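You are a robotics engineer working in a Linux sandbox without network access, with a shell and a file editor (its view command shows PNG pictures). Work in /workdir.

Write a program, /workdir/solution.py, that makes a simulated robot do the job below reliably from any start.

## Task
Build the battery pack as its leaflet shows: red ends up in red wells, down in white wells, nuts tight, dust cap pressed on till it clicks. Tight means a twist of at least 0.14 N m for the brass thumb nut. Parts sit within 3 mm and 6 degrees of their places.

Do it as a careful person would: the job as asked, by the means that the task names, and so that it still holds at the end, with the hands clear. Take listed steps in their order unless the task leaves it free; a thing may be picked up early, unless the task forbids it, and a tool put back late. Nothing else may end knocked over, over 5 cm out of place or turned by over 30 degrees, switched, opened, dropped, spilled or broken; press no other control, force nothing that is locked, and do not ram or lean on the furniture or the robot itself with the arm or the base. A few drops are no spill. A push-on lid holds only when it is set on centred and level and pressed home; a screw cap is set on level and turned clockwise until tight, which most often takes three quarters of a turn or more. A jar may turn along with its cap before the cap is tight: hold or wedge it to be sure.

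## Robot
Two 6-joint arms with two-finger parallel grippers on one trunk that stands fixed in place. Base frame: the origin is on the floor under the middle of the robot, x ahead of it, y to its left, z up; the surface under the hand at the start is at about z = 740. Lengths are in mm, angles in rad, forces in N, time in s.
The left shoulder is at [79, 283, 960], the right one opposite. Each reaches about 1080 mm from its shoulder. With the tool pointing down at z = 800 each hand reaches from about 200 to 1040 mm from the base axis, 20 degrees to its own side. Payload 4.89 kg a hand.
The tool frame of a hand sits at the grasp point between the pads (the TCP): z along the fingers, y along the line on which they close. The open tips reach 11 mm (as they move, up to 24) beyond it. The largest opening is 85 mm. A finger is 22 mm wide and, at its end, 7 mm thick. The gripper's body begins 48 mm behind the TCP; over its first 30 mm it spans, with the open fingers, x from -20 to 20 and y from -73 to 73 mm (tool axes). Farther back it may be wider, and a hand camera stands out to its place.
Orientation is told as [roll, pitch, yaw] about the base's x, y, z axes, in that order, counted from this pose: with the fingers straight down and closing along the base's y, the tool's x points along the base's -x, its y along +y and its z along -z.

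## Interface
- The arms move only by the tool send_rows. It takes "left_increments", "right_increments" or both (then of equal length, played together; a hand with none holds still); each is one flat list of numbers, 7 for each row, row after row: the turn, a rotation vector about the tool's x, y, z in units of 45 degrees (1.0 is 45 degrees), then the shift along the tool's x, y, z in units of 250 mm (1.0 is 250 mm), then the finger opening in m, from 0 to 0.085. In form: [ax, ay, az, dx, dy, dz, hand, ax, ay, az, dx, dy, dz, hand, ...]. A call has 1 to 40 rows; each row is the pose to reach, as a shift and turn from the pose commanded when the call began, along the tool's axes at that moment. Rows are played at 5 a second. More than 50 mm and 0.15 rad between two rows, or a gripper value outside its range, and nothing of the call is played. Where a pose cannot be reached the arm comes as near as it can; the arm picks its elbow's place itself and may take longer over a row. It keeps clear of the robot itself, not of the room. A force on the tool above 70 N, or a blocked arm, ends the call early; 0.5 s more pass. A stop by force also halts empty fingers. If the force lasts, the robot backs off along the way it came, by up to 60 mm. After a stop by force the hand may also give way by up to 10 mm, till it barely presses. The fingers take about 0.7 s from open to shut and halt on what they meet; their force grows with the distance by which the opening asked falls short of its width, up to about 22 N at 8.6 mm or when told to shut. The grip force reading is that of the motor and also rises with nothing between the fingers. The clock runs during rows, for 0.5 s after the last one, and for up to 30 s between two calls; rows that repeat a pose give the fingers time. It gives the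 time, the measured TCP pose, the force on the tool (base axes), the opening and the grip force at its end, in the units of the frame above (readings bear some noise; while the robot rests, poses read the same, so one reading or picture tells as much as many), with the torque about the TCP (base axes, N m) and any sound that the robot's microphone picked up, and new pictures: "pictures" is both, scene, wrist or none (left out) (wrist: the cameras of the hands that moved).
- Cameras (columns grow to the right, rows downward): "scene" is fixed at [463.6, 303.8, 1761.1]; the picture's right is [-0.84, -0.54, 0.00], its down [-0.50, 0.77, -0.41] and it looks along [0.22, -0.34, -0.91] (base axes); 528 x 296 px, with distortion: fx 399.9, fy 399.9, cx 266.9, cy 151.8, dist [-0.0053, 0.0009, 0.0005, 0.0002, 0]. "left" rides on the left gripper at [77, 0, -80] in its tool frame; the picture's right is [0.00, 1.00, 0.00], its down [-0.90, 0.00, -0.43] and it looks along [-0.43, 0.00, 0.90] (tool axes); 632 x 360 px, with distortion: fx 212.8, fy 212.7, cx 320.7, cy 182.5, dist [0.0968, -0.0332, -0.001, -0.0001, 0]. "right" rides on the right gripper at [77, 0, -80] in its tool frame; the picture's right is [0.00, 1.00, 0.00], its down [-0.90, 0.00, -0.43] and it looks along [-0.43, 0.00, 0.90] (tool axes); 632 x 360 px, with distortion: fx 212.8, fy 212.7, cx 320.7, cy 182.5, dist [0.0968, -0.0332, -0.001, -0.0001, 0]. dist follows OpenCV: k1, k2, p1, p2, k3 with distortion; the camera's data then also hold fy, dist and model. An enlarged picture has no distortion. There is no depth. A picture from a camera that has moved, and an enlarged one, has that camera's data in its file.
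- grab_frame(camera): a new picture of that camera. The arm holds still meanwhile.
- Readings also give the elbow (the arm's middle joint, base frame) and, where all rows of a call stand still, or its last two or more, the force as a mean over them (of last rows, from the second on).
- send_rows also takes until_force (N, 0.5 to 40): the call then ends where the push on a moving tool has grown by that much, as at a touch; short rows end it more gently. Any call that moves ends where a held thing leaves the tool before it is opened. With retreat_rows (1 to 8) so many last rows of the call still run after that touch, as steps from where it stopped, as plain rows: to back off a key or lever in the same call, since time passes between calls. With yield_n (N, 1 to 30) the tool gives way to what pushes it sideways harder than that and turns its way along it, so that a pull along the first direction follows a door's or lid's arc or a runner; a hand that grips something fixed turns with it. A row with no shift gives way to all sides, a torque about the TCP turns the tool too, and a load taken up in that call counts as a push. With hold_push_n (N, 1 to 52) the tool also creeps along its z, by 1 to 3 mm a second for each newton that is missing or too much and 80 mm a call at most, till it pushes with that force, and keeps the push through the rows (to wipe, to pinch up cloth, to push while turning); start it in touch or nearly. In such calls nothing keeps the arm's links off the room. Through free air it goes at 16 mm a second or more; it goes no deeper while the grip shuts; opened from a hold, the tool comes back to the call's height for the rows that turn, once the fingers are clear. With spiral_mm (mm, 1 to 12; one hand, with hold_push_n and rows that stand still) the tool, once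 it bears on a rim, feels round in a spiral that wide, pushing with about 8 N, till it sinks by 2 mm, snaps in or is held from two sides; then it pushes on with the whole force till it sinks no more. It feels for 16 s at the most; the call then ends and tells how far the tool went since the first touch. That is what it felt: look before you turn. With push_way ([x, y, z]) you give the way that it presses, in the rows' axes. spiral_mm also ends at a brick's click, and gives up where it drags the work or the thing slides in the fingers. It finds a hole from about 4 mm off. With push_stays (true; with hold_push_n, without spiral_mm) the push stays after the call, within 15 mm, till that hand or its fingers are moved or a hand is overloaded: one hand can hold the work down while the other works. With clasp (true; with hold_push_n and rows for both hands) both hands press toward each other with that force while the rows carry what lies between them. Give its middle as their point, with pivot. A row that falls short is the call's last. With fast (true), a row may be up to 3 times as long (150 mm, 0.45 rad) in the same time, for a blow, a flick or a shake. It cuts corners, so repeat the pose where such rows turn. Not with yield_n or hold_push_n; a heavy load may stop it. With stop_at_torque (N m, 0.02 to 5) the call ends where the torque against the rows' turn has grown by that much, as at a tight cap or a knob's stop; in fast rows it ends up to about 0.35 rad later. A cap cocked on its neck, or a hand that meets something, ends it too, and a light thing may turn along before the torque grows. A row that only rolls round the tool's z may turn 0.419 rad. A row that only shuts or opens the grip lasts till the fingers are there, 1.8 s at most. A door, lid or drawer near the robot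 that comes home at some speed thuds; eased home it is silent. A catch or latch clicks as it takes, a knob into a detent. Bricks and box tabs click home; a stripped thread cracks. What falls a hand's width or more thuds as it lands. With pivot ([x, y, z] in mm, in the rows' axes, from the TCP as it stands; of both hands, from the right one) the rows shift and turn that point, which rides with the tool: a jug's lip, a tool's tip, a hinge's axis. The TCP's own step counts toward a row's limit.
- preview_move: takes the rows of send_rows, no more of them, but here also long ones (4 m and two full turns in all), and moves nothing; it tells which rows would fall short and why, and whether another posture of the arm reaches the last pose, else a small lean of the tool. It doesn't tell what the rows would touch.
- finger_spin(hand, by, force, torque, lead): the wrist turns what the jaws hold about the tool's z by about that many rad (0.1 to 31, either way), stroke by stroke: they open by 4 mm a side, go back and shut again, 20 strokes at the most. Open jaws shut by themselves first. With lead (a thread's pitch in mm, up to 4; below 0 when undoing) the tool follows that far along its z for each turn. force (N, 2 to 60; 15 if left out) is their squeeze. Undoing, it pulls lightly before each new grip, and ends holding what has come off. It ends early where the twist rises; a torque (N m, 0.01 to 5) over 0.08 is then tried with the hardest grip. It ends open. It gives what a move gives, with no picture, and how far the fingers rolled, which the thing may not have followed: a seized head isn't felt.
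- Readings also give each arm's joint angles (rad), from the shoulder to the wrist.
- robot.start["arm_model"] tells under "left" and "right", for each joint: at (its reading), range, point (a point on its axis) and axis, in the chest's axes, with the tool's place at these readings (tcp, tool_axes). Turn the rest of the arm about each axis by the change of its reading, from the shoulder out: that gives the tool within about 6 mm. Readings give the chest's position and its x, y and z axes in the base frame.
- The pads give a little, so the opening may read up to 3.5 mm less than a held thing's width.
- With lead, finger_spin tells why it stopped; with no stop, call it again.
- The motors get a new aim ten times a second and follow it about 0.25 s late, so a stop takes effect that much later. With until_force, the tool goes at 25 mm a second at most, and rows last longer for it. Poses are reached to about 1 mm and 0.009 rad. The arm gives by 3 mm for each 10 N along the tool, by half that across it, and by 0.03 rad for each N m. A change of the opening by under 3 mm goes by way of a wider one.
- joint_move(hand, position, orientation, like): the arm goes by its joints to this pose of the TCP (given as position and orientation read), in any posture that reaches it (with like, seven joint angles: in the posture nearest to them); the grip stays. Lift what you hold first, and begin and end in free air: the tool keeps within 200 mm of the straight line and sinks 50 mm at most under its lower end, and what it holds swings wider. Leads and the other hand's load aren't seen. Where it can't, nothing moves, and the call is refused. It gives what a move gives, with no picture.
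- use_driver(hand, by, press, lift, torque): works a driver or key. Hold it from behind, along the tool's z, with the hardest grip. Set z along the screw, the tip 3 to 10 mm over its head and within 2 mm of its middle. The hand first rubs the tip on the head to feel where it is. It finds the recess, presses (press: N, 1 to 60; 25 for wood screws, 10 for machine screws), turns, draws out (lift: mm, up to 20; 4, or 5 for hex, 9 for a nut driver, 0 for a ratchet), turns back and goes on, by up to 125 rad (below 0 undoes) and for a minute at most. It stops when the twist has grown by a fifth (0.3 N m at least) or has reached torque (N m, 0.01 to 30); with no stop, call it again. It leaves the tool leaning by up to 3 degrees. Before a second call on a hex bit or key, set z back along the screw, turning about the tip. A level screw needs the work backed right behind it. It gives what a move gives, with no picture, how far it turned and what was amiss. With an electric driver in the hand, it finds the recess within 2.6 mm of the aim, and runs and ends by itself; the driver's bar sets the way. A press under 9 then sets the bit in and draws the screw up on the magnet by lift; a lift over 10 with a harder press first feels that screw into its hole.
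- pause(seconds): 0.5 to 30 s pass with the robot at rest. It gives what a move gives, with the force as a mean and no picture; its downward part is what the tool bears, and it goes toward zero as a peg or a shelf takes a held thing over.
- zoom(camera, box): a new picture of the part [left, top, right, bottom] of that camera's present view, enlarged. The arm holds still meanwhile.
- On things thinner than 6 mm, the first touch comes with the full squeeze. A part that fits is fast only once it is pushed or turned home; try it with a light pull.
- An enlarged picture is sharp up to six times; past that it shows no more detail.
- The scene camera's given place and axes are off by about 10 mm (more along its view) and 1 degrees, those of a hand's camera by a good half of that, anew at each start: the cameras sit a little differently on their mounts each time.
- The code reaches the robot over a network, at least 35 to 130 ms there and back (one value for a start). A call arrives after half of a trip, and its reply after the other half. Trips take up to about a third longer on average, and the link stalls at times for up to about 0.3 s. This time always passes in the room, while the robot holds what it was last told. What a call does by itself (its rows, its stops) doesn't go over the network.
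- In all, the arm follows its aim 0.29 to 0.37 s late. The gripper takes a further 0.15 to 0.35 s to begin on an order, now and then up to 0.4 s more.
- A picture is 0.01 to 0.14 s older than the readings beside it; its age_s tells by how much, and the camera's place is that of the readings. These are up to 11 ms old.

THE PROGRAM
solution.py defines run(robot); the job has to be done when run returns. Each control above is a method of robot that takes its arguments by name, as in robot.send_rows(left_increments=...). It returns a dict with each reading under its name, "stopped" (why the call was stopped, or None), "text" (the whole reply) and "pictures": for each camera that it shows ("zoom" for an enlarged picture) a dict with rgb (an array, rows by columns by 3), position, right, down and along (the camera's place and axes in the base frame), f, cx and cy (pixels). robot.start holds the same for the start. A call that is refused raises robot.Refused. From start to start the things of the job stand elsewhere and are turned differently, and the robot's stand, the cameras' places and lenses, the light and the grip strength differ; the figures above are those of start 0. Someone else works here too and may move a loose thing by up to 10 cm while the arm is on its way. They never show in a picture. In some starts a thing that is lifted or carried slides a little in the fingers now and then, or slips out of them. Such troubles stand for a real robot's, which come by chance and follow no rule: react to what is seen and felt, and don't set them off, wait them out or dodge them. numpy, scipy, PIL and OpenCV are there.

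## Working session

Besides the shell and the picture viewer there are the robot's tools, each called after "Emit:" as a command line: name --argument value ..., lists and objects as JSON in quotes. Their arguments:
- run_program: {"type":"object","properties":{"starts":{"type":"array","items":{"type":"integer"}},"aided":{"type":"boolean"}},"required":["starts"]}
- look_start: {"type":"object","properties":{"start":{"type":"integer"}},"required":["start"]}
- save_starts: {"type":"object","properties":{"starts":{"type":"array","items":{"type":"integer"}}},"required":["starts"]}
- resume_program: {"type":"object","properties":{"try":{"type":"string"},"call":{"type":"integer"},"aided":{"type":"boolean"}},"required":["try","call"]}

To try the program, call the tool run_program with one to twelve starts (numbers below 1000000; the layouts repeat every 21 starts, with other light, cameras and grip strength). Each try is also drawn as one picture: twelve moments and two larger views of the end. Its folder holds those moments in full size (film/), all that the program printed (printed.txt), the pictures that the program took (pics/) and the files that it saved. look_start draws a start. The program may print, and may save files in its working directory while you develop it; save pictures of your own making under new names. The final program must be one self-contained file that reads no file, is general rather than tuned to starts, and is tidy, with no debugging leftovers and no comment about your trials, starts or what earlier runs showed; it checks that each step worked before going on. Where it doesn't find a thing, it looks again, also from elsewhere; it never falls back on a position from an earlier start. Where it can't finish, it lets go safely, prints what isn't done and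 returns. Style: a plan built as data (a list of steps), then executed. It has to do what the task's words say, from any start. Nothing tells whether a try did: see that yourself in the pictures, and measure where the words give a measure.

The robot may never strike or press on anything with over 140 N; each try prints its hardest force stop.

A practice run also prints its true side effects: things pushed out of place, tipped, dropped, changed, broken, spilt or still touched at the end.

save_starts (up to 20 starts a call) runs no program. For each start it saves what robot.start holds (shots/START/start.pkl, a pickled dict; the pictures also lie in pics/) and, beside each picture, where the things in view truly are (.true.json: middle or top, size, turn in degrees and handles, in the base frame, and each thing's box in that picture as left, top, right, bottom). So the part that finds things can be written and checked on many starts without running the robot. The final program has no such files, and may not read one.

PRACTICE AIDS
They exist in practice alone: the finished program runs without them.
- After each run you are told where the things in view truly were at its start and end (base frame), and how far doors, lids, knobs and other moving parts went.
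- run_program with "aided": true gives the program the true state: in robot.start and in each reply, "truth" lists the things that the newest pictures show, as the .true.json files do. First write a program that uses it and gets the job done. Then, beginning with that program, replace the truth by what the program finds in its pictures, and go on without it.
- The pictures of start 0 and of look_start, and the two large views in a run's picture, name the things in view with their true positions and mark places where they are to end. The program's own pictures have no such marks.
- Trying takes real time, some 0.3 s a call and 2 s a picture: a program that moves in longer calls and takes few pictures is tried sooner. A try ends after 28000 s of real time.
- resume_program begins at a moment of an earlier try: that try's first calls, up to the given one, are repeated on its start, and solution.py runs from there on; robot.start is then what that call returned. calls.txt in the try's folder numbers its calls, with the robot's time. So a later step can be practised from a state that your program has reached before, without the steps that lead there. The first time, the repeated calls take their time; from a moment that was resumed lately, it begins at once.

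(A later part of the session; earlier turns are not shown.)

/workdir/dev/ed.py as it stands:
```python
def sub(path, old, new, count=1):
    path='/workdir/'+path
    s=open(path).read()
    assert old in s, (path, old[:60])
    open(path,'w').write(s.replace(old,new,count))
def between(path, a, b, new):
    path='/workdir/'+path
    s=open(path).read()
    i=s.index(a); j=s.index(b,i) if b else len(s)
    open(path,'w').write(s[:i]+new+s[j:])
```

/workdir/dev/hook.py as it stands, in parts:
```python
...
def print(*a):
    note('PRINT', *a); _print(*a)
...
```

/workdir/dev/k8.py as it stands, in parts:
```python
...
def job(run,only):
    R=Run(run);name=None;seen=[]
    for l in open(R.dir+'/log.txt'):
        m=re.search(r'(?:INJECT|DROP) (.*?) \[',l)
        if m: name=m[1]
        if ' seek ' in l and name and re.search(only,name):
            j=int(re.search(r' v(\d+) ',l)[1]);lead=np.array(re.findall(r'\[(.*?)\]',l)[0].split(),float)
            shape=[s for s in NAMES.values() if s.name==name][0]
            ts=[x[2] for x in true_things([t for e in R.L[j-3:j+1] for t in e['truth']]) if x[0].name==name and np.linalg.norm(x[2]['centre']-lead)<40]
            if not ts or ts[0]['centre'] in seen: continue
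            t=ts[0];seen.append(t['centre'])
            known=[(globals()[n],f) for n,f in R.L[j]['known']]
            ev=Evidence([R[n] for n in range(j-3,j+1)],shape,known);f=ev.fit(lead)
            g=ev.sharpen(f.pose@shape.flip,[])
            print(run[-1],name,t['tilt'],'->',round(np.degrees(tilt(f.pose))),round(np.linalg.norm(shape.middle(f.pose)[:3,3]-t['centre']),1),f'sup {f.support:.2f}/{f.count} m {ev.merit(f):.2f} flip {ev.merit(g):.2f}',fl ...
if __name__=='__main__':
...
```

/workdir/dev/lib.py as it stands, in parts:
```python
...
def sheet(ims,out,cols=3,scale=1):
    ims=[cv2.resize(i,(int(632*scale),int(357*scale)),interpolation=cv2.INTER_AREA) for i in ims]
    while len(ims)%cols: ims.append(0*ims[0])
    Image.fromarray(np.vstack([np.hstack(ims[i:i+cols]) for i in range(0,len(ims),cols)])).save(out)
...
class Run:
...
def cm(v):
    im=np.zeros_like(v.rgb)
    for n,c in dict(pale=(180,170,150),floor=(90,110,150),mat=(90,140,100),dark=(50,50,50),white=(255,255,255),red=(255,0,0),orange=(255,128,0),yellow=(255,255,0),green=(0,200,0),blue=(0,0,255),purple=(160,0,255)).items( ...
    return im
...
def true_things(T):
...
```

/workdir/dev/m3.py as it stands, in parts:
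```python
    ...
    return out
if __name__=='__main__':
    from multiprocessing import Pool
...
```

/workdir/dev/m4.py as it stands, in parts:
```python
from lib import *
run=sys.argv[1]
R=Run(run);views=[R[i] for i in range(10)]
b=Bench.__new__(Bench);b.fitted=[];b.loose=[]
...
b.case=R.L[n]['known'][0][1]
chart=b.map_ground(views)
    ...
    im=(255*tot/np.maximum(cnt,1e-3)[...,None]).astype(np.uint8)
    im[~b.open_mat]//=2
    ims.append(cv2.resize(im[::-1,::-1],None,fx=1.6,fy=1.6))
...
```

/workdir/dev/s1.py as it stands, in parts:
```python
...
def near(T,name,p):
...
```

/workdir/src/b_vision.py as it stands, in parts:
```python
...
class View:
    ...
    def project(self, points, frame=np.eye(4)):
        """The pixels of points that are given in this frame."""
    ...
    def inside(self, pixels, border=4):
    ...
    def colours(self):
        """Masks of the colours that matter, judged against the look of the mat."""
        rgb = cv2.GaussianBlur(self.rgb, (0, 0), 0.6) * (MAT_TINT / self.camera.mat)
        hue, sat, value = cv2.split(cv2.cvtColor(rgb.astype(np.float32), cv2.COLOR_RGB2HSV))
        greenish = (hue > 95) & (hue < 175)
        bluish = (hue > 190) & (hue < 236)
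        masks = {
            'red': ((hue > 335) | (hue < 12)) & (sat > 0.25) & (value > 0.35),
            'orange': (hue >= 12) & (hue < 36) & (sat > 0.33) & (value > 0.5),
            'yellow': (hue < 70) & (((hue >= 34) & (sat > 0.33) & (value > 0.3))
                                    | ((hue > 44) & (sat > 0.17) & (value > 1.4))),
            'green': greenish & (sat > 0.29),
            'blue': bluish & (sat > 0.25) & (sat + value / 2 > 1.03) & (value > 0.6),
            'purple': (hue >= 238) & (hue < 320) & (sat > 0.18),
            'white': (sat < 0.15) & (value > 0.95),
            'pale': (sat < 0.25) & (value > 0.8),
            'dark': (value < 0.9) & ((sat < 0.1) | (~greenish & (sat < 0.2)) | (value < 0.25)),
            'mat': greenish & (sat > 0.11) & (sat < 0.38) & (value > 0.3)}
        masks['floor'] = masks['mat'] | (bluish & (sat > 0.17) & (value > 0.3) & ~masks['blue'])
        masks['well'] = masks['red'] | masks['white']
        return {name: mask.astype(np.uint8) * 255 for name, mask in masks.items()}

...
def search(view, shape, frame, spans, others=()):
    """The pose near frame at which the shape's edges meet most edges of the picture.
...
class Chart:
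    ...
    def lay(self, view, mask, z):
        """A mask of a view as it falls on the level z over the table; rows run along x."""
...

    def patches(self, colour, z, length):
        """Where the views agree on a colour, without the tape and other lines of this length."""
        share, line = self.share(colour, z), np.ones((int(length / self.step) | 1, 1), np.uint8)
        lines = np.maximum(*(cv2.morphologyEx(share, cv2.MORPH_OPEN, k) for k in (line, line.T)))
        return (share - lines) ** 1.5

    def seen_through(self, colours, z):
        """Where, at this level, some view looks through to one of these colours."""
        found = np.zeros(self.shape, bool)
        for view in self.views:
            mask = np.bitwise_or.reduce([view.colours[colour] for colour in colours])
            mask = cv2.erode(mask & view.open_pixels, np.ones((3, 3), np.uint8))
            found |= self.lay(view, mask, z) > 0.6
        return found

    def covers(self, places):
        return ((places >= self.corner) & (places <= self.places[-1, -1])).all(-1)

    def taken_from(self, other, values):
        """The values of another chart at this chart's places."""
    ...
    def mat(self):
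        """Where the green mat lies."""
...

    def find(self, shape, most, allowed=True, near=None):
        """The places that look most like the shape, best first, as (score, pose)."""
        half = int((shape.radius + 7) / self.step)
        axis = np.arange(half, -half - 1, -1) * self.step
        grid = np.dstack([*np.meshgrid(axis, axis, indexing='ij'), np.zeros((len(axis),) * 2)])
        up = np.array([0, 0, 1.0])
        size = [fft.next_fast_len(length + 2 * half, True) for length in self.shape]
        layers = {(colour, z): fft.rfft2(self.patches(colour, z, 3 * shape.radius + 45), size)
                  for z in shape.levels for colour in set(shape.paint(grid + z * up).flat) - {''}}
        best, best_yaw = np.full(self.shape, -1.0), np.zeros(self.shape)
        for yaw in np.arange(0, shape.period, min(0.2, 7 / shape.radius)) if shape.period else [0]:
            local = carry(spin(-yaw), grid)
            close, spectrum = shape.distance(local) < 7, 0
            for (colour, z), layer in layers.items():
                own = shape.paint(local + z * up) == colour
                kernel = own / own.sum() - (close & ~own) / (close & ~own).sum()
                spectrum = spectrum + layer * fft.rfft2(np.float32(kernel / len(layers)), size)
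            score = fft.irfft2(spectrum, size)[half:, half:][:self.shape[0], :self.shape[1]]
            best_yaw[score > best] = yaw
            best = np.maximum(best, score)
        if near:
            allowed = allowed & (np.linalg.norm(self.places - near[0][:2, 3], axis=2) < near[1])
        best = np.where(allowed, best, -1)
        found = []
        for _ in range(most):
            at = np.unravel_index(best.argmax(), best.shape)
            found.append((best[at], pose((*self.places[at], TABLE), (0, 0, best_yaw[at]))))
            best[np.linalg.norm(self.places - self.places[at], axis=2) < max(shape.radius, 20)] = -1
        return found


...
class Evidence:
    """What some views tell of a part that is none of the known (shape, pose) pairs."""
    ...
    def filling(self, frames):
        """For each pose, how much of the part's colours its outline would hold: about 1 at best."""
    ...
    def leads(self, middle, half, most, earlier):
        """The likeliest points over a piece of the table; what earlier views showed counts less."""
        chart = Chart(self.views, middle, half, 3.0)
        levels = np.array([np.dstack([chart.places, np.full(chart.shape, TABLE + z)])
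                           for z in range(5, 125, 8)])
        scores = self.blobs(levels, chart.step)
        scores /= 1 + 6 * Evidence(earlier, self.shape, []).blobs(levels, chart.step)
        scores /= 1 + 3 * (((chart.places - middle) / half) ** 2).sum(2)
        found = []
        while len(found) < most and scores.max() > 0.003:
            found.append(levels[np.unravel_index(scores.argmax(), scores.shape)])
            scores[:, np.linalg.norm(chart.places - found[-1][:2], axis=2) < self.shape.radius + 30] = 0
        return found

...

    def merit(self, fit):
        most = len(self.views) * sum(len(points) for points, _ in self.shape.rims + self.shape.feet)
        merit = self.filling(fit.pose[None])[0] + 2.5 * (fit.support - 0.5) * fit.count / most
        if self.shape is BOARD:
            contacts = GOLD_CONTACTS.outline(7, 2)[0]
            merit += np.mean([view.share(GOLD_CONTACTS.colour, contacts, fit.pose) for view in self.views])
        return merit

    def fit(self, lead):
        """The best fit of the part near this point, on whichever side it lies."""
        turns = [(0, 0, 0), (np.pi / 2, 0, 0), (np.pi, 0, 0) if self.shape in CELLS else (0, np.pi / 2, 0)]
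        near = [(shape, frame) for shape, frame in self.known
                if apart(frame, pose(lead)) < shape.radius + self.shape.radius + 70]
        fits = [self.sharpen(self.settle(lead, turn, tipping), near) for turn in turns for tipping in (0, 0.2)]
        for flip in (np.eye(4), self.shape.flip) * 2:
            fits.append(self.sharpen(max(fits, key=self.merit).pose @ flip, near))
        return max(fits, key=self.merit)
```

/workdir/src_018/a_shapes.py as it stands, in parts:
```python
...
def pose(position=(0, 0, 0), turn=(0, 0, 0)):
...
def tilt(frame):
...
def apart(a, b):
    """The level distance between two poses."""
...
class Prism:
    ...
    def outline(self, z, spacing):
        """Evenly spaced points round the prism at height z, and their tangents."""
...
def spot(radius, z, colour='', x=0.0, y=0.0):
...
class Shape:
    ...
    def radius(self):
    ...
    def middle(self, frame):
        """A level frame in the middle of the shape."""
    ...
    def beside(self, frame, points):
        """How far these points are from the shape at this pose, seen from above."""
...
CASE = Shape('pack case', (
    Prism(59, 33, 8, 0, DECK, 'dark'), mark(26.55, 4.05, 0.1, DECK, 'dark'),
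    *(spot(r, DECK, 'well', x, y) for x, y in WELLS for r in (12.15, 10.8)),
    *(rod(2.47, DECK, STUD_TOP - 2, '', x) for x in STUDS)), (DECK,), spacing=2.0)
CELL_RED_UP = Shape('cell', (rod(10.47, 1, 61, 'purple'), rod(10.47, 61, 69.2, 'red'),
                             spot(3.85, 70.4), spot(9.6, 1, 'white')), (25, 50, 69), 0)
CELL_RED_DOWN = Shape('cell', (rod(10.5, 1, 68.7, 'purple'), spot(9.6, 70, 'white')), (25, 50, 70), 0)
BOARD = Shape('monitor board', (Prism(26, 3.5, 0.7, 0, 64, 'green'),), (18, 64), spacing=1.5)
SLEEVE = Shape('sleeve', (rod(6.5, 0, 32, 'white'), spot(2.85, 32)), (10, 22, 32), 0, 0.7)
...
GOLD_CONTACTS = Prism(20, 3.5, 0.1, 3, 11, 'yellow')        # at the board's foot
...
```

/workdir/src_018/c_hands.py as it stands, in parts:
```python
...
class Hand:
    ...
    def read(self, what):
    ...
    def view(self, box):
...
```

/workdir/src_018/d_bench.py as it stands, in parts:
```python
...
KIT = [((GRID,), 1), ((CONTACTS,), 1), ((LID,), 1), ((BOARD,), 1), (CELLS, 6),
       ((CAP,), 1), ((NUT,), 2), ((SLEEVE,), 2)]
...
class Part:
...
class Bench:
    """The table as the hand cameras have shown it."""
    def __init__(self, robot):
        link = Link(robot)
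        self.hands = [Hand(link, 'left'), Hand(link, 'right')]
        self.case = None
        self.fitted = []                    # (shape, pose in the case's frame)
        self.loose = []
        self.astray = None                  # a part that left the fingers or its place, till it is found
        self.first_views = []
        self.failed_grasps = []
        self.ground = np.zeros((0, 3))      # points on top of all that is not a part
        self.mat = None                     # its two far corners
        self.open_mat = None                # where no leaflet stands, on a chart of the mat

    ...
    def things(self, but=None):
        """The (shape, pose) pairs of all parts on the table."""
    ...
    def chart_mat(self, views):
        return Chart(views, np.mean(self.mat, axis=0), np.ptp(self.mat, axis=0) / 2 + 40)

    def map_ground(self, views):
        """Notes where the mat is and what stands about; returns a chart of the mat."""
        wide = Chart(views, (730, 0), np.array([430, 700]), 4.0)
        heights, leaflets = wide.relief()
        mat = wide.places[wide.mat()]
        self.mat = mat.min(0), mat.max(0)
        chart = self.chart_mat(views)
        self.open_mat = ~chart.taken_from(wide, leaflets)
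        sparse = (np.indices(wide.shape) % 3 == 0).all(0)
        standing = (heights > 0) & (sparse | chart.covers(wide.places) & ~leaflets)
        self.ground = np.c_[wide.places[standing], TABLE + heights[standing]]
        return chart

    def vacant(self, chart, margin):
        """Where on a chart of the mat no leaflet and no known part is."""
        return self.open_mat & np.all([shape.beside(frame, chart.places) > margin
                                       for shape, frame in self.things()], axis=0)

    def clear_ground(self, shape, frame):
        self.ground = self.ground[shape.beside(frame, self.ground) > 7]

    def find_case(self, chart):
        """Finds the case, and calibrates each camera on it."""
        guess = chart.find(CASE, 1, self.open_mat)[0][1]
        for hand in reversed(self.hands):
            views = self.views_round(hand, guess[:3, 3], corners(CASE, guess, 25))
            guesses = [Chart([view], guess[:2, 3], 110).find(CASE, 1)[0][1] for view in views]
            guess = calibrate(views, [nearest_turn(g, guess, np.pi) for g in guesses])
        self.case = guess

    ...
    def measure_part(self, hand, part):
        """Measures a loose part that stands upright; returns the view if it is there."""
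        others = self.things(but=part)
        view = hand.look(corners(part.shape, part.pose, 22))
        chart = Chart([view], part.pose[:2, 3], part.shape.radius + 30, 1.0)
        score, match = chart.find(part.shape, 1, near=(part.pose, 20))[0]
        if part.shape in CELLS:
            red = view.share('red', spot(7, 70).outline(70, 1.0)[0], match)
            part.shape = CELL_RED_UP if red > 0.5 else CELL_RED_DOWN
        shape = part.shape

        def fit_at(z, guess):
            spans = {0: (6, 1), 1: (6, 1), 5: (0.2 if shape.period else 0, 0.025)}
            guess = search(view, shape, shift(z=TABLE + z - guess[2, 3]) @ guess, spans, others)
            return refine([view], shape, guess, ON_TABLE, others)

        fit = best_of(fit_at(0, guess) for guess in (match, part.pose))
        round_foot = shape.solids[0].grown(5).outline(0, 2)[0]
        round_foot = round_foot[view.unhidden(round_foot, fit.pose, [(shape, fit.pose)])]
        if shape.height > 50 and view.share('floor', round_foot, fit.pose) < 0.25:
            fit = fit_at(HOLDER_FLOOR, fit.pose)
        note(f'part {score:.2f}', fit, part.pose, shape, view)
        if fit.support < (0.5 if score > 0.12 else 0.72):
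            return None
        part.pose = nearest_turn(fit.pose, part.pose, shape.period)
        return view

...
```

```bash
cd /workdir/dev; cat > e1.py <<'E'
from ed import *
V='src/b_vision.py';B='src/d_bench.py'
between(V,"    def patches(self, colour, z, length):","    def seen_through",'''    def patches(self, colour, z, radius):
        """Where the views agree on a colour, without what is too long or wide for this radius."""
        long, wide = (int(size / self.step) | 1 for size in (3 * radius + 45, 2 * radius + 10))
        share = self.share(colour, z)
        large = [cv2.morphologyEx(share, cv2.MORPH_OPEN, np.ones(size, np.uint8))
                 for size in ((long, 1), (1, long), (wide, wide))]
        return (share - np.max(large, axis=0)) ** 1.5

''')
sub(V,"self.patches(colour, z, 3 * shape.radius + 45)","self.patches(colour, z, shape.radius)")
sub(V,'''    def find(self, shape, most, allowed=True, near=None):
        """The places that look most like the shape, best first, as (score, pose)."""''','''    def find(self, shape, most, weights=1.0):
        """The places that, so weighted, look most like the shape, best first, as (score, pose)."""''')
sub(V,'''        if near:
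            allowed = allowed & (np.linalg.norm(self.places - near[0][:2, 3], axis=2) < near[1])
        best = np.where(allowed, best, -1)
''','''        best = np.where(weights, best * weights, -1)
''')
sub(V,'''    def covers(self, places):
        return ((places >= self.corner) & (places <= self.places[-1, -1])).all(-1)
''','''    def distances(self, frame):
        return np.linalg.norm(self.places - frame[:2, 3], axis=2)
''')
sub(V,"best[np.linalg.norm(self.places - self.places[at], axis=2) < max(shape.radius, 20)] = -1","best[self.distances(found[-1][1]) < max(shape.radius, 20)] = -1")
sub(V,"scores[:, np.linalg.norm(chart.places - found[-1][:2], axis=2) < self.shape.radius + 30] = 0","scores[:, chart.distances(pose(found[-1])) < self.shape.radius + 30] = 0")
sub(B,"        self.open_mat = None                # where no leaflet stands, on a chart of the mat","        self.likely = None                  # how well each place of its chart may hold a part")
sub(B,'''np.ptp(self.mat, axis=0) / 2 + 40)
''','''np.ptp(self.mat, axis=0) / 2 + 120)

    def off_mat(self, places):
        return np.maximum(self.mat[0] - places, places - self.mat[1]).max(-1).clip(0)
''')
sub(B,"        self.open_mat = ~chart.taken_from(wide, leaflets)","        self.likely = ~chart.taken_from(wide, leaflets) / (1 + (self.off_mat(chart.places) / 70) ** 4)")
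sub(B,"(sparse | chart.covers(wide.places) & ~leaflets)","(sparse | (self.off_mat(wide.places) < 70) & ~leaflets)")
between(B,'        """Where on a chart of the mat no leaflet',"    def clear_ground",'''        """How well each place of the mat's chart may hold a part that is not known yet."""
        return self.likely * np.all([shape.beside(frame, chart.places) > margin
                                     for shape, frame in self.things()], axis=0)

''')
sub(B,"chart.find(CASE, 1, self.open_mat)","chart.find(CASE, 1, self.likely)")
sub(B,"chart.find(part.shape, 1, near=(part.pose, 20))[0]","chart.find(part.shape, 1, chart.distances(part.pose) < 20)[0]")
sub(B,"if fit.support < (0.5 if score > 0.12 else 0.72):","if fit.support < (0.5 if score > 0.12 or apart(fit.pose, part.pose) < 3 else 0.72):")
between(V,"    def merit(self, fit):","    def fit(self, lead):",'''    def merit(self, fit):
        most = len(self.views) * sum(len(points) for points, _ in self.shape.rims + self.shape.feet)
        return self.filling(fit.pose[None])[0] + 2.5 * (fit.support - 0.5) * fit.count / most

    def gold_at_foot(self, frame):
        """How well the monitor board's contacts show where this pose has them; upright breaks a tie."""
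        contacts = np.vstack([GOLD_CONTACTS.outline(z, 1)[0] for z in (4, 7, 10)])
        return sum(view.share('yellow', contacts, frame) for view in self.views) + 0.01 * frame[2, 2]

''')
between(V,"        return max(fits, key=self.merit)\n",None,'''        best = max(fits, key=self.merit)
        if self.shape is BOARD:
            best.pose = max((best.pose, best.pose @ BOARD.flip), key=self.gold_at_foot)
        return best
''')
E
python3 e1.py; sed -i 's/b.open_mat/(b.likely>0.5)/' m4.py
time OMP_NUM_THREADS=1 python3 m3.py 018_start{0,1,3,6,7,8,9} 017_start{2,4,5} | cut -c1-330
```

```text
018_start0: grid 0.75/0.21 board 0.82/0.10 lid 0.82/0.48 board 0.29/0.14 cell 0.21/0.09 cap 0.78/0.07 nut 0.82/0.11 sleev 0.44/0.31 
018_start1: grid 0.76/0.22 board 0.76/0.10 lid 0.78/0.48 board 0.37/0.16 cell 0.27/0.11 cap 0.76/0.07 nut 0.79/0.11 sleev 0.38/0.25 
018_start3: grid 0.73/0.22 board 0.78/0.10 lid 0.77/0.48 board 0.43/0.22 cell 0.19/0.08 cap 0.84/0.22 nut 0.67/0.09 sleev 0.63/0.23 
018_start6: grid 0.73/0.22 board 0.80/0.11 lid 0.79/0.48 board 0.35/0.14 cell 0.28/0.10 cap 0.79/0.12 nut 0.78/0.11 sleev 0.54/0.25 
018_start7: grid 0.76/0.22 board 0.77/0.10 lid 0.83/0.48 board 0.38/0.13 cell 0.25/0.08 cap 0.76/0.05 nut 0.80/0.09 sleev 0.49/0.25 
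018_start8: grid 0.65/0.20 board 0.72/0.10 lid 0.73/0.48 board 0.33/0.20 cell 0.32/0.18 WRONG[(0.51, 1034, 418, False), (0.46, 924, 54, True), (0.42, 816, 112, True), (0.41, 818, 164, True), (0.39, 814, 352, True), (0.32, 750, 316, True), (0.18, 890, 446, False), (0.15, 890, 466, False)] cap 0.77/0.18 nut 0.77/0.14 sleev 0.44/0.
018_start9: grid 0.68/0.20 board 0.76/0.10 lid 0.80/0.48 board 0.46/0.20 cell 0.17/0.07 cap 0.81/0.11 nut 0.81/0.07 sleev 0.37/0.32 
017_start2: grid 0.72/0.20 board 0.82/0.10 lid 0.79/0.48 board 0.36/0.15 cell 0.20/0.09 cap 0.79/0.15 nut 0.50/0.11 sleev 0.44/0.26 
017_start4: grid 0.70/0.21 board 0.78/0.10 lid 0.76/0.32 board 0.41/0.18 cell 0.15/0.11 cap 0.82/0.04 nut 0.45/0.12 sleev 0.40/0.30 
017_start5: grid 0.69/0.20 board 0.70/0.09 lid 0.61/0.48 board 0.22/0.17 cell 0.14/0.10 cap 0.83/0.05 nut 0.49/0.07 WRONG[(0.83, 872, -342, True), (0.49, 812, -40, False), (0.07, 1098, -384, False), (0.07, 782, 334, False)] sleev 0.42/0.36 
real	0m30.415s
user	0m41.037s
sys	0m10.765s
```

```bash
cd /workdir/dev; cat > m5.py <<'E'
from lib import *
cv2.setNumThreads(1)
def job(run):
    R=Run(run);views=[R[i] for i in range(10)]
    b=Bench.__new__(Bench);b.fitted=[];b.loose=[]
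    n=[i for i,e in enumerate(R.L) if e['known']][0]
    b.case=R.L[n]['known'][0][1]
    chart=b.map_ground(views)
    tot=0;cnt=0
    for v in views:
        w=chart.lay(v,v.open_pixels,0);cnt=cnt+w
        tot=tot+np.dstack([chart.lay(v,np.ascontiguousarray(v.rgb[...,k]),0)*w for k in range(3)])
    im=np.ascontiguousarray((255*tot/np.maximum(cnt,1e-3)[...,None]).astype(np.uint8))
    im[b.likely<0.5]//=2
    k=1.5;im=cv2.resize(im[::-1,::-1],None,fx=k,fy=k)
    for shapes,count in KIT:
        vacant,found=b.vacant(chart,6),[]
        matches=[(score,Part(shape,frame)) for shape in shapes for score,frame in chart.find(shape,8,vacant)]
        for score,part in sorted(matches,key=lambda m:-m[0]):
            if all(apart(part.pose,o.pose)>15 for s,o in found): found.append((score,part))
        b.loose+=[p for s,p in found[:count] if s>0.1]
        if shapes[0] in (SLEEVE,BOARD,CELL_RED_UP):
            for i,(s,p) in enumerate(found[:count+2]):
                r,c=(np.array(chart.shape)-(p.pose[:2,3]-chart.corner)/2)*k
                col=(255,255,0) if i<count else (255,0,0)
                cv2.circle(im,(int(c),int(r)),9,col,1);cv2.putText(im,f'{p.shape.name[0]}{100*s:.0f}',(int(c)+8,int(r)),0,0.45,col,1)
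    return im[90:560,40:680]
if __name__=='__main__':
    from multiprocessing import Pool
    ims=Pool(2).map(job,sys.argv[1:]);w=min(i.shape[1] for i in ims);ims=[i[:,:w] for i in ims]
    Image.fromarray(np.vstack([np.hstack(ims[:2]),np.hstack(ims[2:])])).save('../v/m5.png')
E
OMP_NUM_THREADS=1 python3 m5.py 018_start{8,9} 017_start{4,5}
```

```text
(no output)
```

View /workdir/v/m5.png

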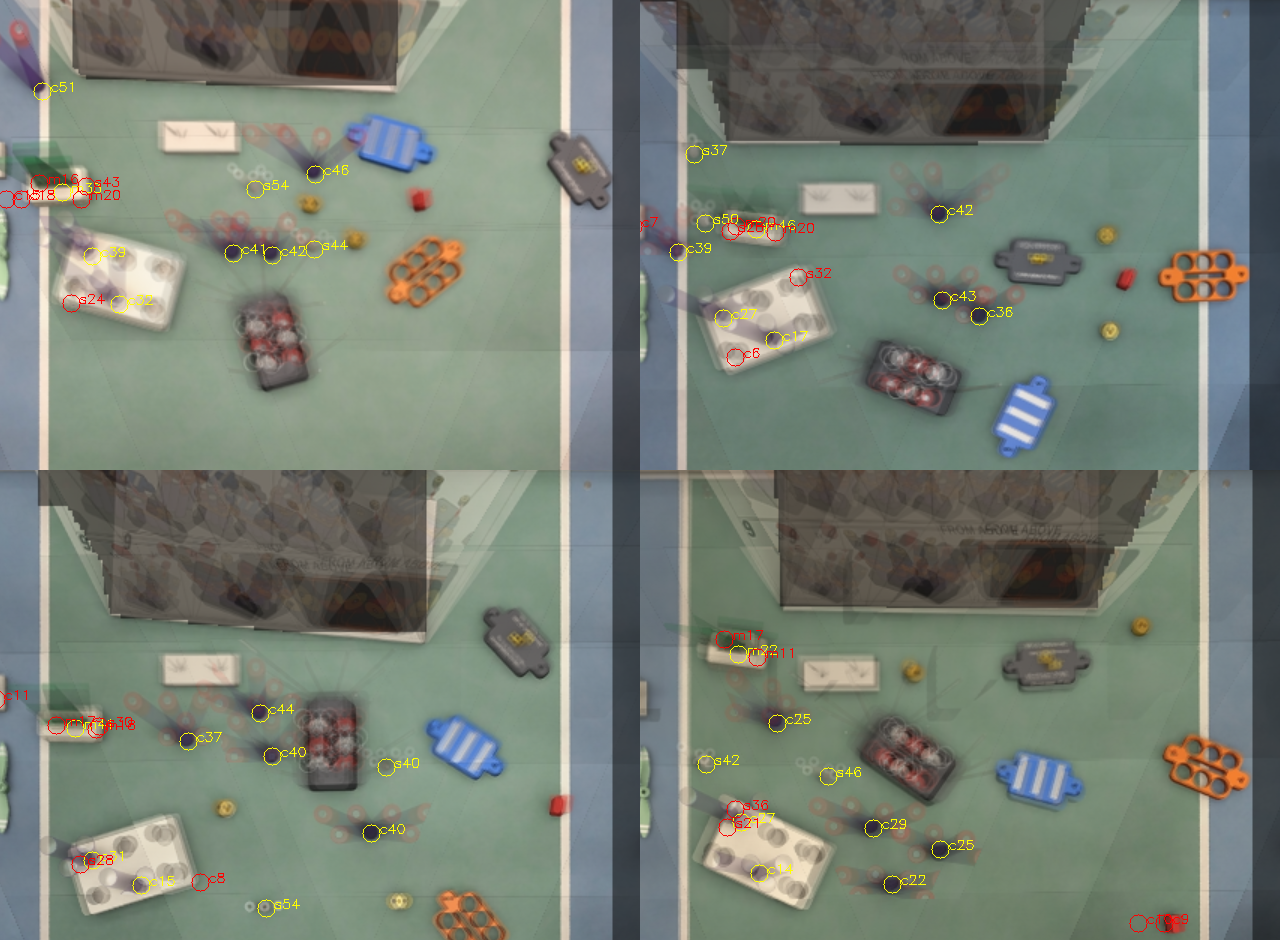

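```bash
cd /workdir/dev; cat > e2.py <<'E'
from ed import *
V='src/b_vision.py';B='src/d_bench.py'
between(V,"    def patches(self, colour, z, radius):","    def seen_through",'''    def patches(self, colour, z, length):
        """Where the views agree on a colour, without the tape and other lines of this length."""
        share, line = self.share(colour, z), np.ones((int(length / self.step) | 1, 1), np.uint8)
        lines = np.maximum(*(cv2.morphologyEx(share, cv2.MORPH_OPEN, k) for k in (line, line.T)))
        return (share - lines) ** 1.5

    def floor_round(self, size):
        """For each place, the share of bare floor in a square of this size round it."""
        return cv2.blur(self.share('floor', 0), (int(size / self.step) | 1,) * 2)

''')
sub(V,"self.patches(colour, z, shape.radius)","self.patches(colour, z, 3 * shape.radius + 45)")
sub(V,'''        best = np.where(weights, best * weights, -1)
''','''        if shape is SLEEVE:         # as white as the tray and the holder
            best *= np.minimum(1, 1.5 * self.floor_round(40))
        best = np.where(weights, best * weights, -1)
''')
E
python3 e2.py; sed -i 's/{found\[count\]\[0\]:.2f}{.*} "$/{found[count][0]:.2f} "/' m3.py
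time OMP_NUM_THREADS=1 python3 m3.py 018_start{0,1,3,6,7,8,9} 017_start{2,4,5} | cut -c1-330
```

```text
018_start0: grid 0.75/0.21 board 0.82/0.10 lid 0.82/0.48 board 0.29/0.14 cell 0.21/0.10 cap 0.78/0.07 nut 0.82/0.11 sleev 0.45/0.24 
018_start1: grid 0.76/0.22 board 0.76/0.10 lid 0.78/0.48 board 0.37/0.16 cell 0.27/0.10 cap 0.76/0.07 nut 0.79/0.11 sleev 0.50/0.23 
018_start3: grid 0.73/0.22 board 0.78/0.10 lid 0.77/0.48 board 0.43/0.22 cell 0.18/0.08 cap 0.84/0.22 nut 0.67/0.09 sleev 0.63/0.19 
018_start6: grid 0.73/0.22 board 0.80/0.11 lid 0.79/0.48 board 0.35/0.14 cell 0.27/0.10 cap 0.79/0.12 nut 0.78/0.11 sleev 0.54/0.21 
018_start7: grid 0.76/0.22 board 0.77/0.10 lid 0.83/0.48 board 0.38/0.13 cell 0.29/0.08 cap 0.76/0.05 nut 0.80/0.09 sleev 0.55/0.20 
018_start8: grid 0.65/0.20 board 0.72/0.10 lid 0.73/0.48 board 0.33/0.20 cell 0.34/0.20 cap 0.77/0.18 nut 0.77/0.14 sleev 0.44/0.34 
018_start9: grid 0.68/0.20 board 0.76/0.10 lid 0.80/0.48 board 0.46/0.20 cell 0.17/0.07 cap 0.81/0.11 nut 0.81/0.07 sleev 0.40/0.20 
017_start2: grid 0.72/0.20 board 0.82/0.10 lid 0.79/0.48 board 0.36/0.15 cell 0.22/0.09 cap 0.79/0.15 nut 0.50/0.11 sleev 0.45/0.21 
017_start4: grid 0.70/0.21 board 0.78/0.10 lid 0.76/0.32 board 0.41/0.18 cell 0.14/0.11 cap 0.82/0.04 nut 0.45/0.12 sleev 0.40/0.24 
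017_start5: grid 0.69/0.20 board 0.70/0.09 lid 0.61/0.48 board 0.22/0.17 cell 0.14/0.10 cap 0.83/0.05 nut 0.49/0.07 sleev 0.46/0.19 
real	0m31.118s
user	0m42.002s
sys	0m11.443s
```

```bash
cd /workdir/dev; cat > m6.py <<'E'
from lib import *
ims=[]
for run in ('017_start4','017_start5'):
    R=Run(run)
    T=[t for t in true_things(list({(t['name'],*t['centre']):t for e in R.L[:10] for t in e['truth']}.values())) if t[0] is CELL_RED_DOWN]
    c=np.mean([t[2]['centre'] for t in T],0)
    row=[];row2=[]
    for i in range(10):
        v=R[i];u,w=v.project(c).astype(int)
        if v.inside(np.array([u,w]),20) and len(row)<5:
            f=lambda im: cv2.resize(cv2.getRectSubPix(im,(130,110),(float(u),float(w))),None,fx=2.4,fy=2.4,interpolation=cv2.INTER_NEAREST)
            row.append(f(v.rgb));row2.append(f(cm(v)))
    while len(row)<5: row.append(0*row[0]);row2.append(0*row[0])
    ims+=[np.hstack(row),np.hstack(row2)]
Image.fromarray(np.vstack(ims)).save('../v/m6.png')
E
python3 m6.py
```

```text
(no output)
```

View /workdir/v/m6.png

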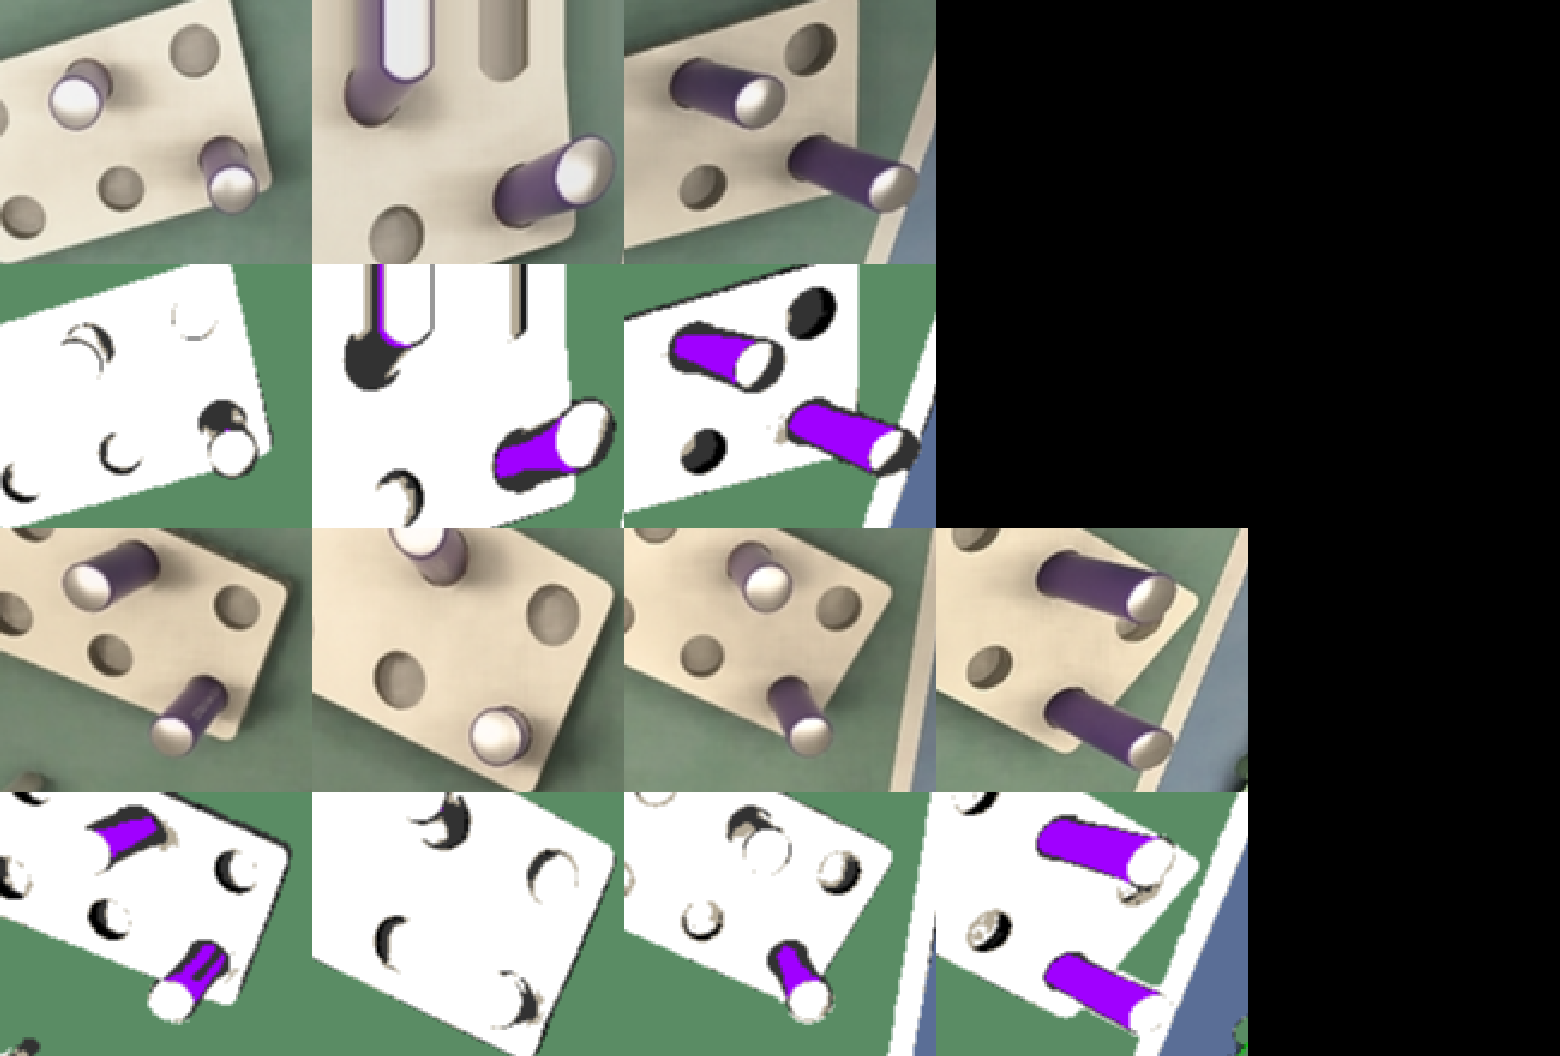

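```bash
cd /workdir/dev; cat > e3.py <<'E'
from ed import *
sub('src/b_vision.py',"'purple': (hue >= 238) & (hue < 320) & (sat > 0.18),","'purple': (hue >= 238) & (hue < 335) & (sat > np.where(hue > 255, 0.07, 0.18)),")
E
python3 e3.py
OMP_NUM_THREADS=1 python3 m3.py 018_start{0,1,3,6,7,8,9} 017_start{1,2,4,5,7} 016_start{0,3} | grep -o -E "^[^:]*|cell [0-9./]*" | paste - - | column -c 160
```

```text
bash: column: command not found
```

```bash
cd /workdir/dev; OMP_NUM_THREADS=1 python3 m3.py 018_start{0,1,3,6,7,8,9} 017_start{1,2,4,5,7} 016_start{0,3} | grep -o -E "^[^:]*|cell [0-9./]*" | paste - - - - - -
```

```text
018_start0	cell 0.27/0.10	018_start1	cell 0.32/0.10	018_start3	cell 0.29/0.08
018_start6	cell 0.32/0.10	018_start7	cell 0.34/0.08	018_start8	cell 0.38/0.20
018_start9	cell 0.29/0.07	017_start1	cell 0.32/0.09	017_start2	cell 0.35/0.09
017_start4	cell 0.25/0.11	017_start5	cell 0.23/0.10	017_start7	cell 0.35/0.08
016_start0	cell 0.28/0.10	016_start3	cell 0.28/0.08		
```

```bash
cd /workdir/dev; sed -i "s/f'sup {f.support:.2f}\/{f.count} m/f'fill {ev.filling(f.pose[None])[0]:.2f} gold {ev.gold_at_foot(f.pose):.2f}\/{ev.gold_at_foot(f.pose@shape.flip):.2f} sup {f.support:.2f}\/{f.count} m/" k8.py
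cat > m7.py <<'E'
from lib import *
R=Run('018_start8')
for j,lead in ((68,(902,395,809)),(92,(570,-20,785)),(106,(578,0,772)),(116,(607,-26,801)),(138,(567,-2,769))):
    known=[(globals()[n],f) for n,f in R.L[j]['known']]
    ev=Evidence([R[n] for n in range(j-3,j+1)],BOARD,known);f=ev.fit(np.array(lead,float))
    print(j,round(np.degrees(tilt(f.pose))),BOARD.middle(f.pose)[:3,3].round(1),f'fill {ev.filling(f.pose[None])[0]:.2f} gold {ev.gold_at_foot(f.pose):.2f}/{ev.gold_at_foot(f.pose@BOARD.flip):.2f} sup {f.support:.2f}')
E
OMP_NUM_THREADS=1 timeout 550 python3 k8.py '^cell$|monitor' 015_start{0,3,6,7,8,9} 016_start{0,3,6,7,8,9} 017_start{1,2,4,5,7}; OMP_NUM_THREADS=1 python3 m7.py
```

```text
0 cell 90 -> 89 0.5 fill 1.07 gold 0.00/-0.00 sup 0.77/1280 m 1.70 flip 1.24
3 cell 0 -> 0 0.0 fill 0.29 gold 0.01/-0.01 sup 0.85/1225 m 1.07 flip 0.44
3 monitor board 0 -> 0 0.6 fill 0.13 gold 0.30/0.02 sup 0.80/798 m 1.10 flip 1.12
0 cell 90 -> 89 0.7 fill 1.05 gold 0.00/-0.00 sup 0.82/1321 m 1.83 flip 1.26
6 cell 90 -> 89 1.5 fill 1.06 gold 0.00/-0.00 sup 0.85/1346 m 1.91 flip 1.25
0 cell 90 -> 89 0.7 fill 1.09 gold 0.00/-0.00 sup 0.82/1273 m 1.84 flip 1.26
6 monitor board 0 -> 1 0.9 fill 0.19 gold 0.23/-0.01 sup 0.71/699 m 0.78 flip 0.04
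0 cell 0 -> 0 0.6 fill 0.29 gold 0.01/-0.01 sup 0.71/1221 m 0.76 flip 0.22
7 cell 180 -> 180 0.9 fill 0.16 gold -0.01/0.01 sup 0.78/1217 m 0.79 flip 0.13
0 cell 0 -> 0 0.3 fill 0.28 gold 0.01/-0.01 sup 0.85/1213 m 1.04 flip 0.50
8 cell 90 -> 90 1.2 fill 1.10 gold 0.00/-0.00 sup 0.83/1277 m 1.85 flip 1.50
0 cell 90 -> 89 0.9 fill 1.06 gold 0.00/-0.00 sup 0.78/1314 m 1.74 flip 1.12
8 cell 180 -> 180 0.6 fill 0.14 gold -0.01/0.01 sup 0.89/1350 m 1.10 flip 0.47
9 cell 90 -> 89 1.5 fill 1.04 gold 0.00/-0.00 sup 0.81/1410 m 1.85 flip 1.28
0 cell 90 -> 89 1.0 fill 1.05 gold 0.00/-0.00 sup 0.78/1362 m 1.75 flip 1.12
9 monitor board 90 -> 91 1.2 fill 1.01 gold 2.14/0.00 sup 0.82/761 m 2.01 flip 1.86
0 cell 0 -> 0 0.2 fill 0.35 gold 0.01/-0.01 sup 0.78/1224 m 0.98 flip 0.37
3 cell 0 -> 0 0.7 fill 0.33 gold 0.01/-0.01 sup 0.81/1224 m 1.02 flip 0.35
0 monitor board 81 -> 80 0.9 fill 0.77 gold 1.64/-0.00 sup 0.79/807 m 1.72 flip 1.71
3 monitor board 90 -> 88 2.0 fill 0.98 gold 1.79/-0.00 sup 0.75/734 m 1.72 flip 1.50
6 cell 90 -> 90 1.0 fill 1.07 gold -0.00/0.00 sup 0.84/1296 m 1.88 flip 1.29
7 cell 180 -> 180 1.1 fill 0.21 gold -0.01/0.01 sup 0.83/1211 m 0.94 flip 0.11
6 monitor board 0 -> 1 1.3 fill 0.19 gold 0.22/-0.01 sup 0.70/633 m 0.72 flip 0.68
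8 cell 0 -> 0 0.9 fill 0.29 gold 0.01/-0.01 sup 0.81/1210 m 0.97 flip 0.37
9 monitor board 90 -> 89 1.3 fill 1.05 gold 2.09/-0.00 sup 0.79/768 m 1.97 flip 1.89
8 monitor board 0 -> 0 0.5 fill 0.18 gold 0.59/0.01 sup 0.86/713 m 1.21 flip 1.20
1 monitor board 90 -> 90 1.2 fill 0.19 gold 0.52/-0.00 sup 0.76/730 m 0.96 flip 0.92
2 monitor board 90 -> 90 0.9 fill 0.18 gold 0.10/-0.00 sup 0.76/718 m 0.94 flip 0.95
4 monitor board 90 -> 90 0.8 fill 0.28 gold 1.02/-0.00 sup 0.76/774 m 1.10 flip 0.94
7 monitor board 90 -> 90 0.8 fill 0.36 gold 1.41/-0.00 sup 0.66/776 m 0.87 flip 0.80
4 monitor board 0 -> 0 0.7 fill 0.34 gold 0.40/-0.01 sup 0.71/679 m 0.92 flip 0.83
68 2 [901.1 392.1 777.7] fill 0.09 gold 0.05/-0.01 sup 0.77
92 0 [ 5.780e+02 -7.000e-01  7.734e+02] fill 0.20 gold 0.20/-0.01 sup 0.78
106 0 [577.4  -1.1 772.7] fill 0.28 gold 0.39/-0.01 sup 0.79
116 90 [598.2 -25.5 743.6] fill 0.60 gold 2.00/-0.00 sup 0.79
138 0 [577.   -2.8 771.7] fill 0.30 gold 0.39/-0.01 sup 0.68
```

```bash
cd /workdir/dev; cat > m8.py <<'E'
from lib import *
import re
ims=[]
rs=[]
for run in sorted(glob.glob('/workdir/runs/018_*')):
    R=Run(run.split('/')[-1]);L=open(run+'/log.txt').read()
    def first(step,kind):
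        return int(re.search(r' v(\d+) '+kind,L.split('== '+step)[1])[1])
    if run[-1] in '36':
        ims+=[R[first('lid','part')].rgb,R[first('contact board','part')].rgb,R[first('sleeve 1','case')].rgb]
    row=[]
    for k in range(1,7):
        seg=L.split(f'== cell {k}')[1].split('==')[0]
        for kind in ('part','seated'):
            m=re.findall(r' v(\d+) '+kind+r'.*? at \[(.*?)\]',seg)[-1];v=R[int(m[0])]
            row.append(v.share('red',spot(7,70).outline(70,1.0)[0],pose(np.array(m[1].split(),float))))
    print(run[-1],np.round(row[::2],2),np.round(row[1::2],2),re.search('wells (.*)',L)[1])
sheet(ims,'../v/m8.png',3)
E
python3 m8.py; ls ../start0/pics
```

```text
0 [0. 1. 1. 1. 0. 1.] [0. 1. 1. 1. 0. 0.] [0. 1. 1. 1. 0. 0.]
1 [1. 0. 0. 1. 1. 1.] [1. 0. 0. 0. 1. 1.] [1. 0. 0. 0. 1. 1.]
3 [0. 1. 1. 1. 0. 1.] [0. 1. 1. 1. 0. 0.] [0. 1. 1. 1. 0. 0.]
6 [1. 0. 0. 1. 1. 1.] [1. 0. 0. 0. 1. 1.] [1. 0. 0. 0. 1. 1.]
7 [0. 1. 1. 1. 0. 1.] [0. 1. 1. 1. 0. 0.] [0. 1. 1. 1. 0. 0.]
8 [1. 0. 0. 1. 1. 1.] [1. 0. 0. 0. 1. 1.] [1. 0. 0. 0. 1. 1.]
9 [0. 1. 1. 1. 0. 1.] [0. 1. 1. 1. 0. 0.] [0. 1. 1. 1. 0. 0.]
000_left.json
000_left.png
000_right.json
000_right.png
000_scene.json
000_scene.png
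```

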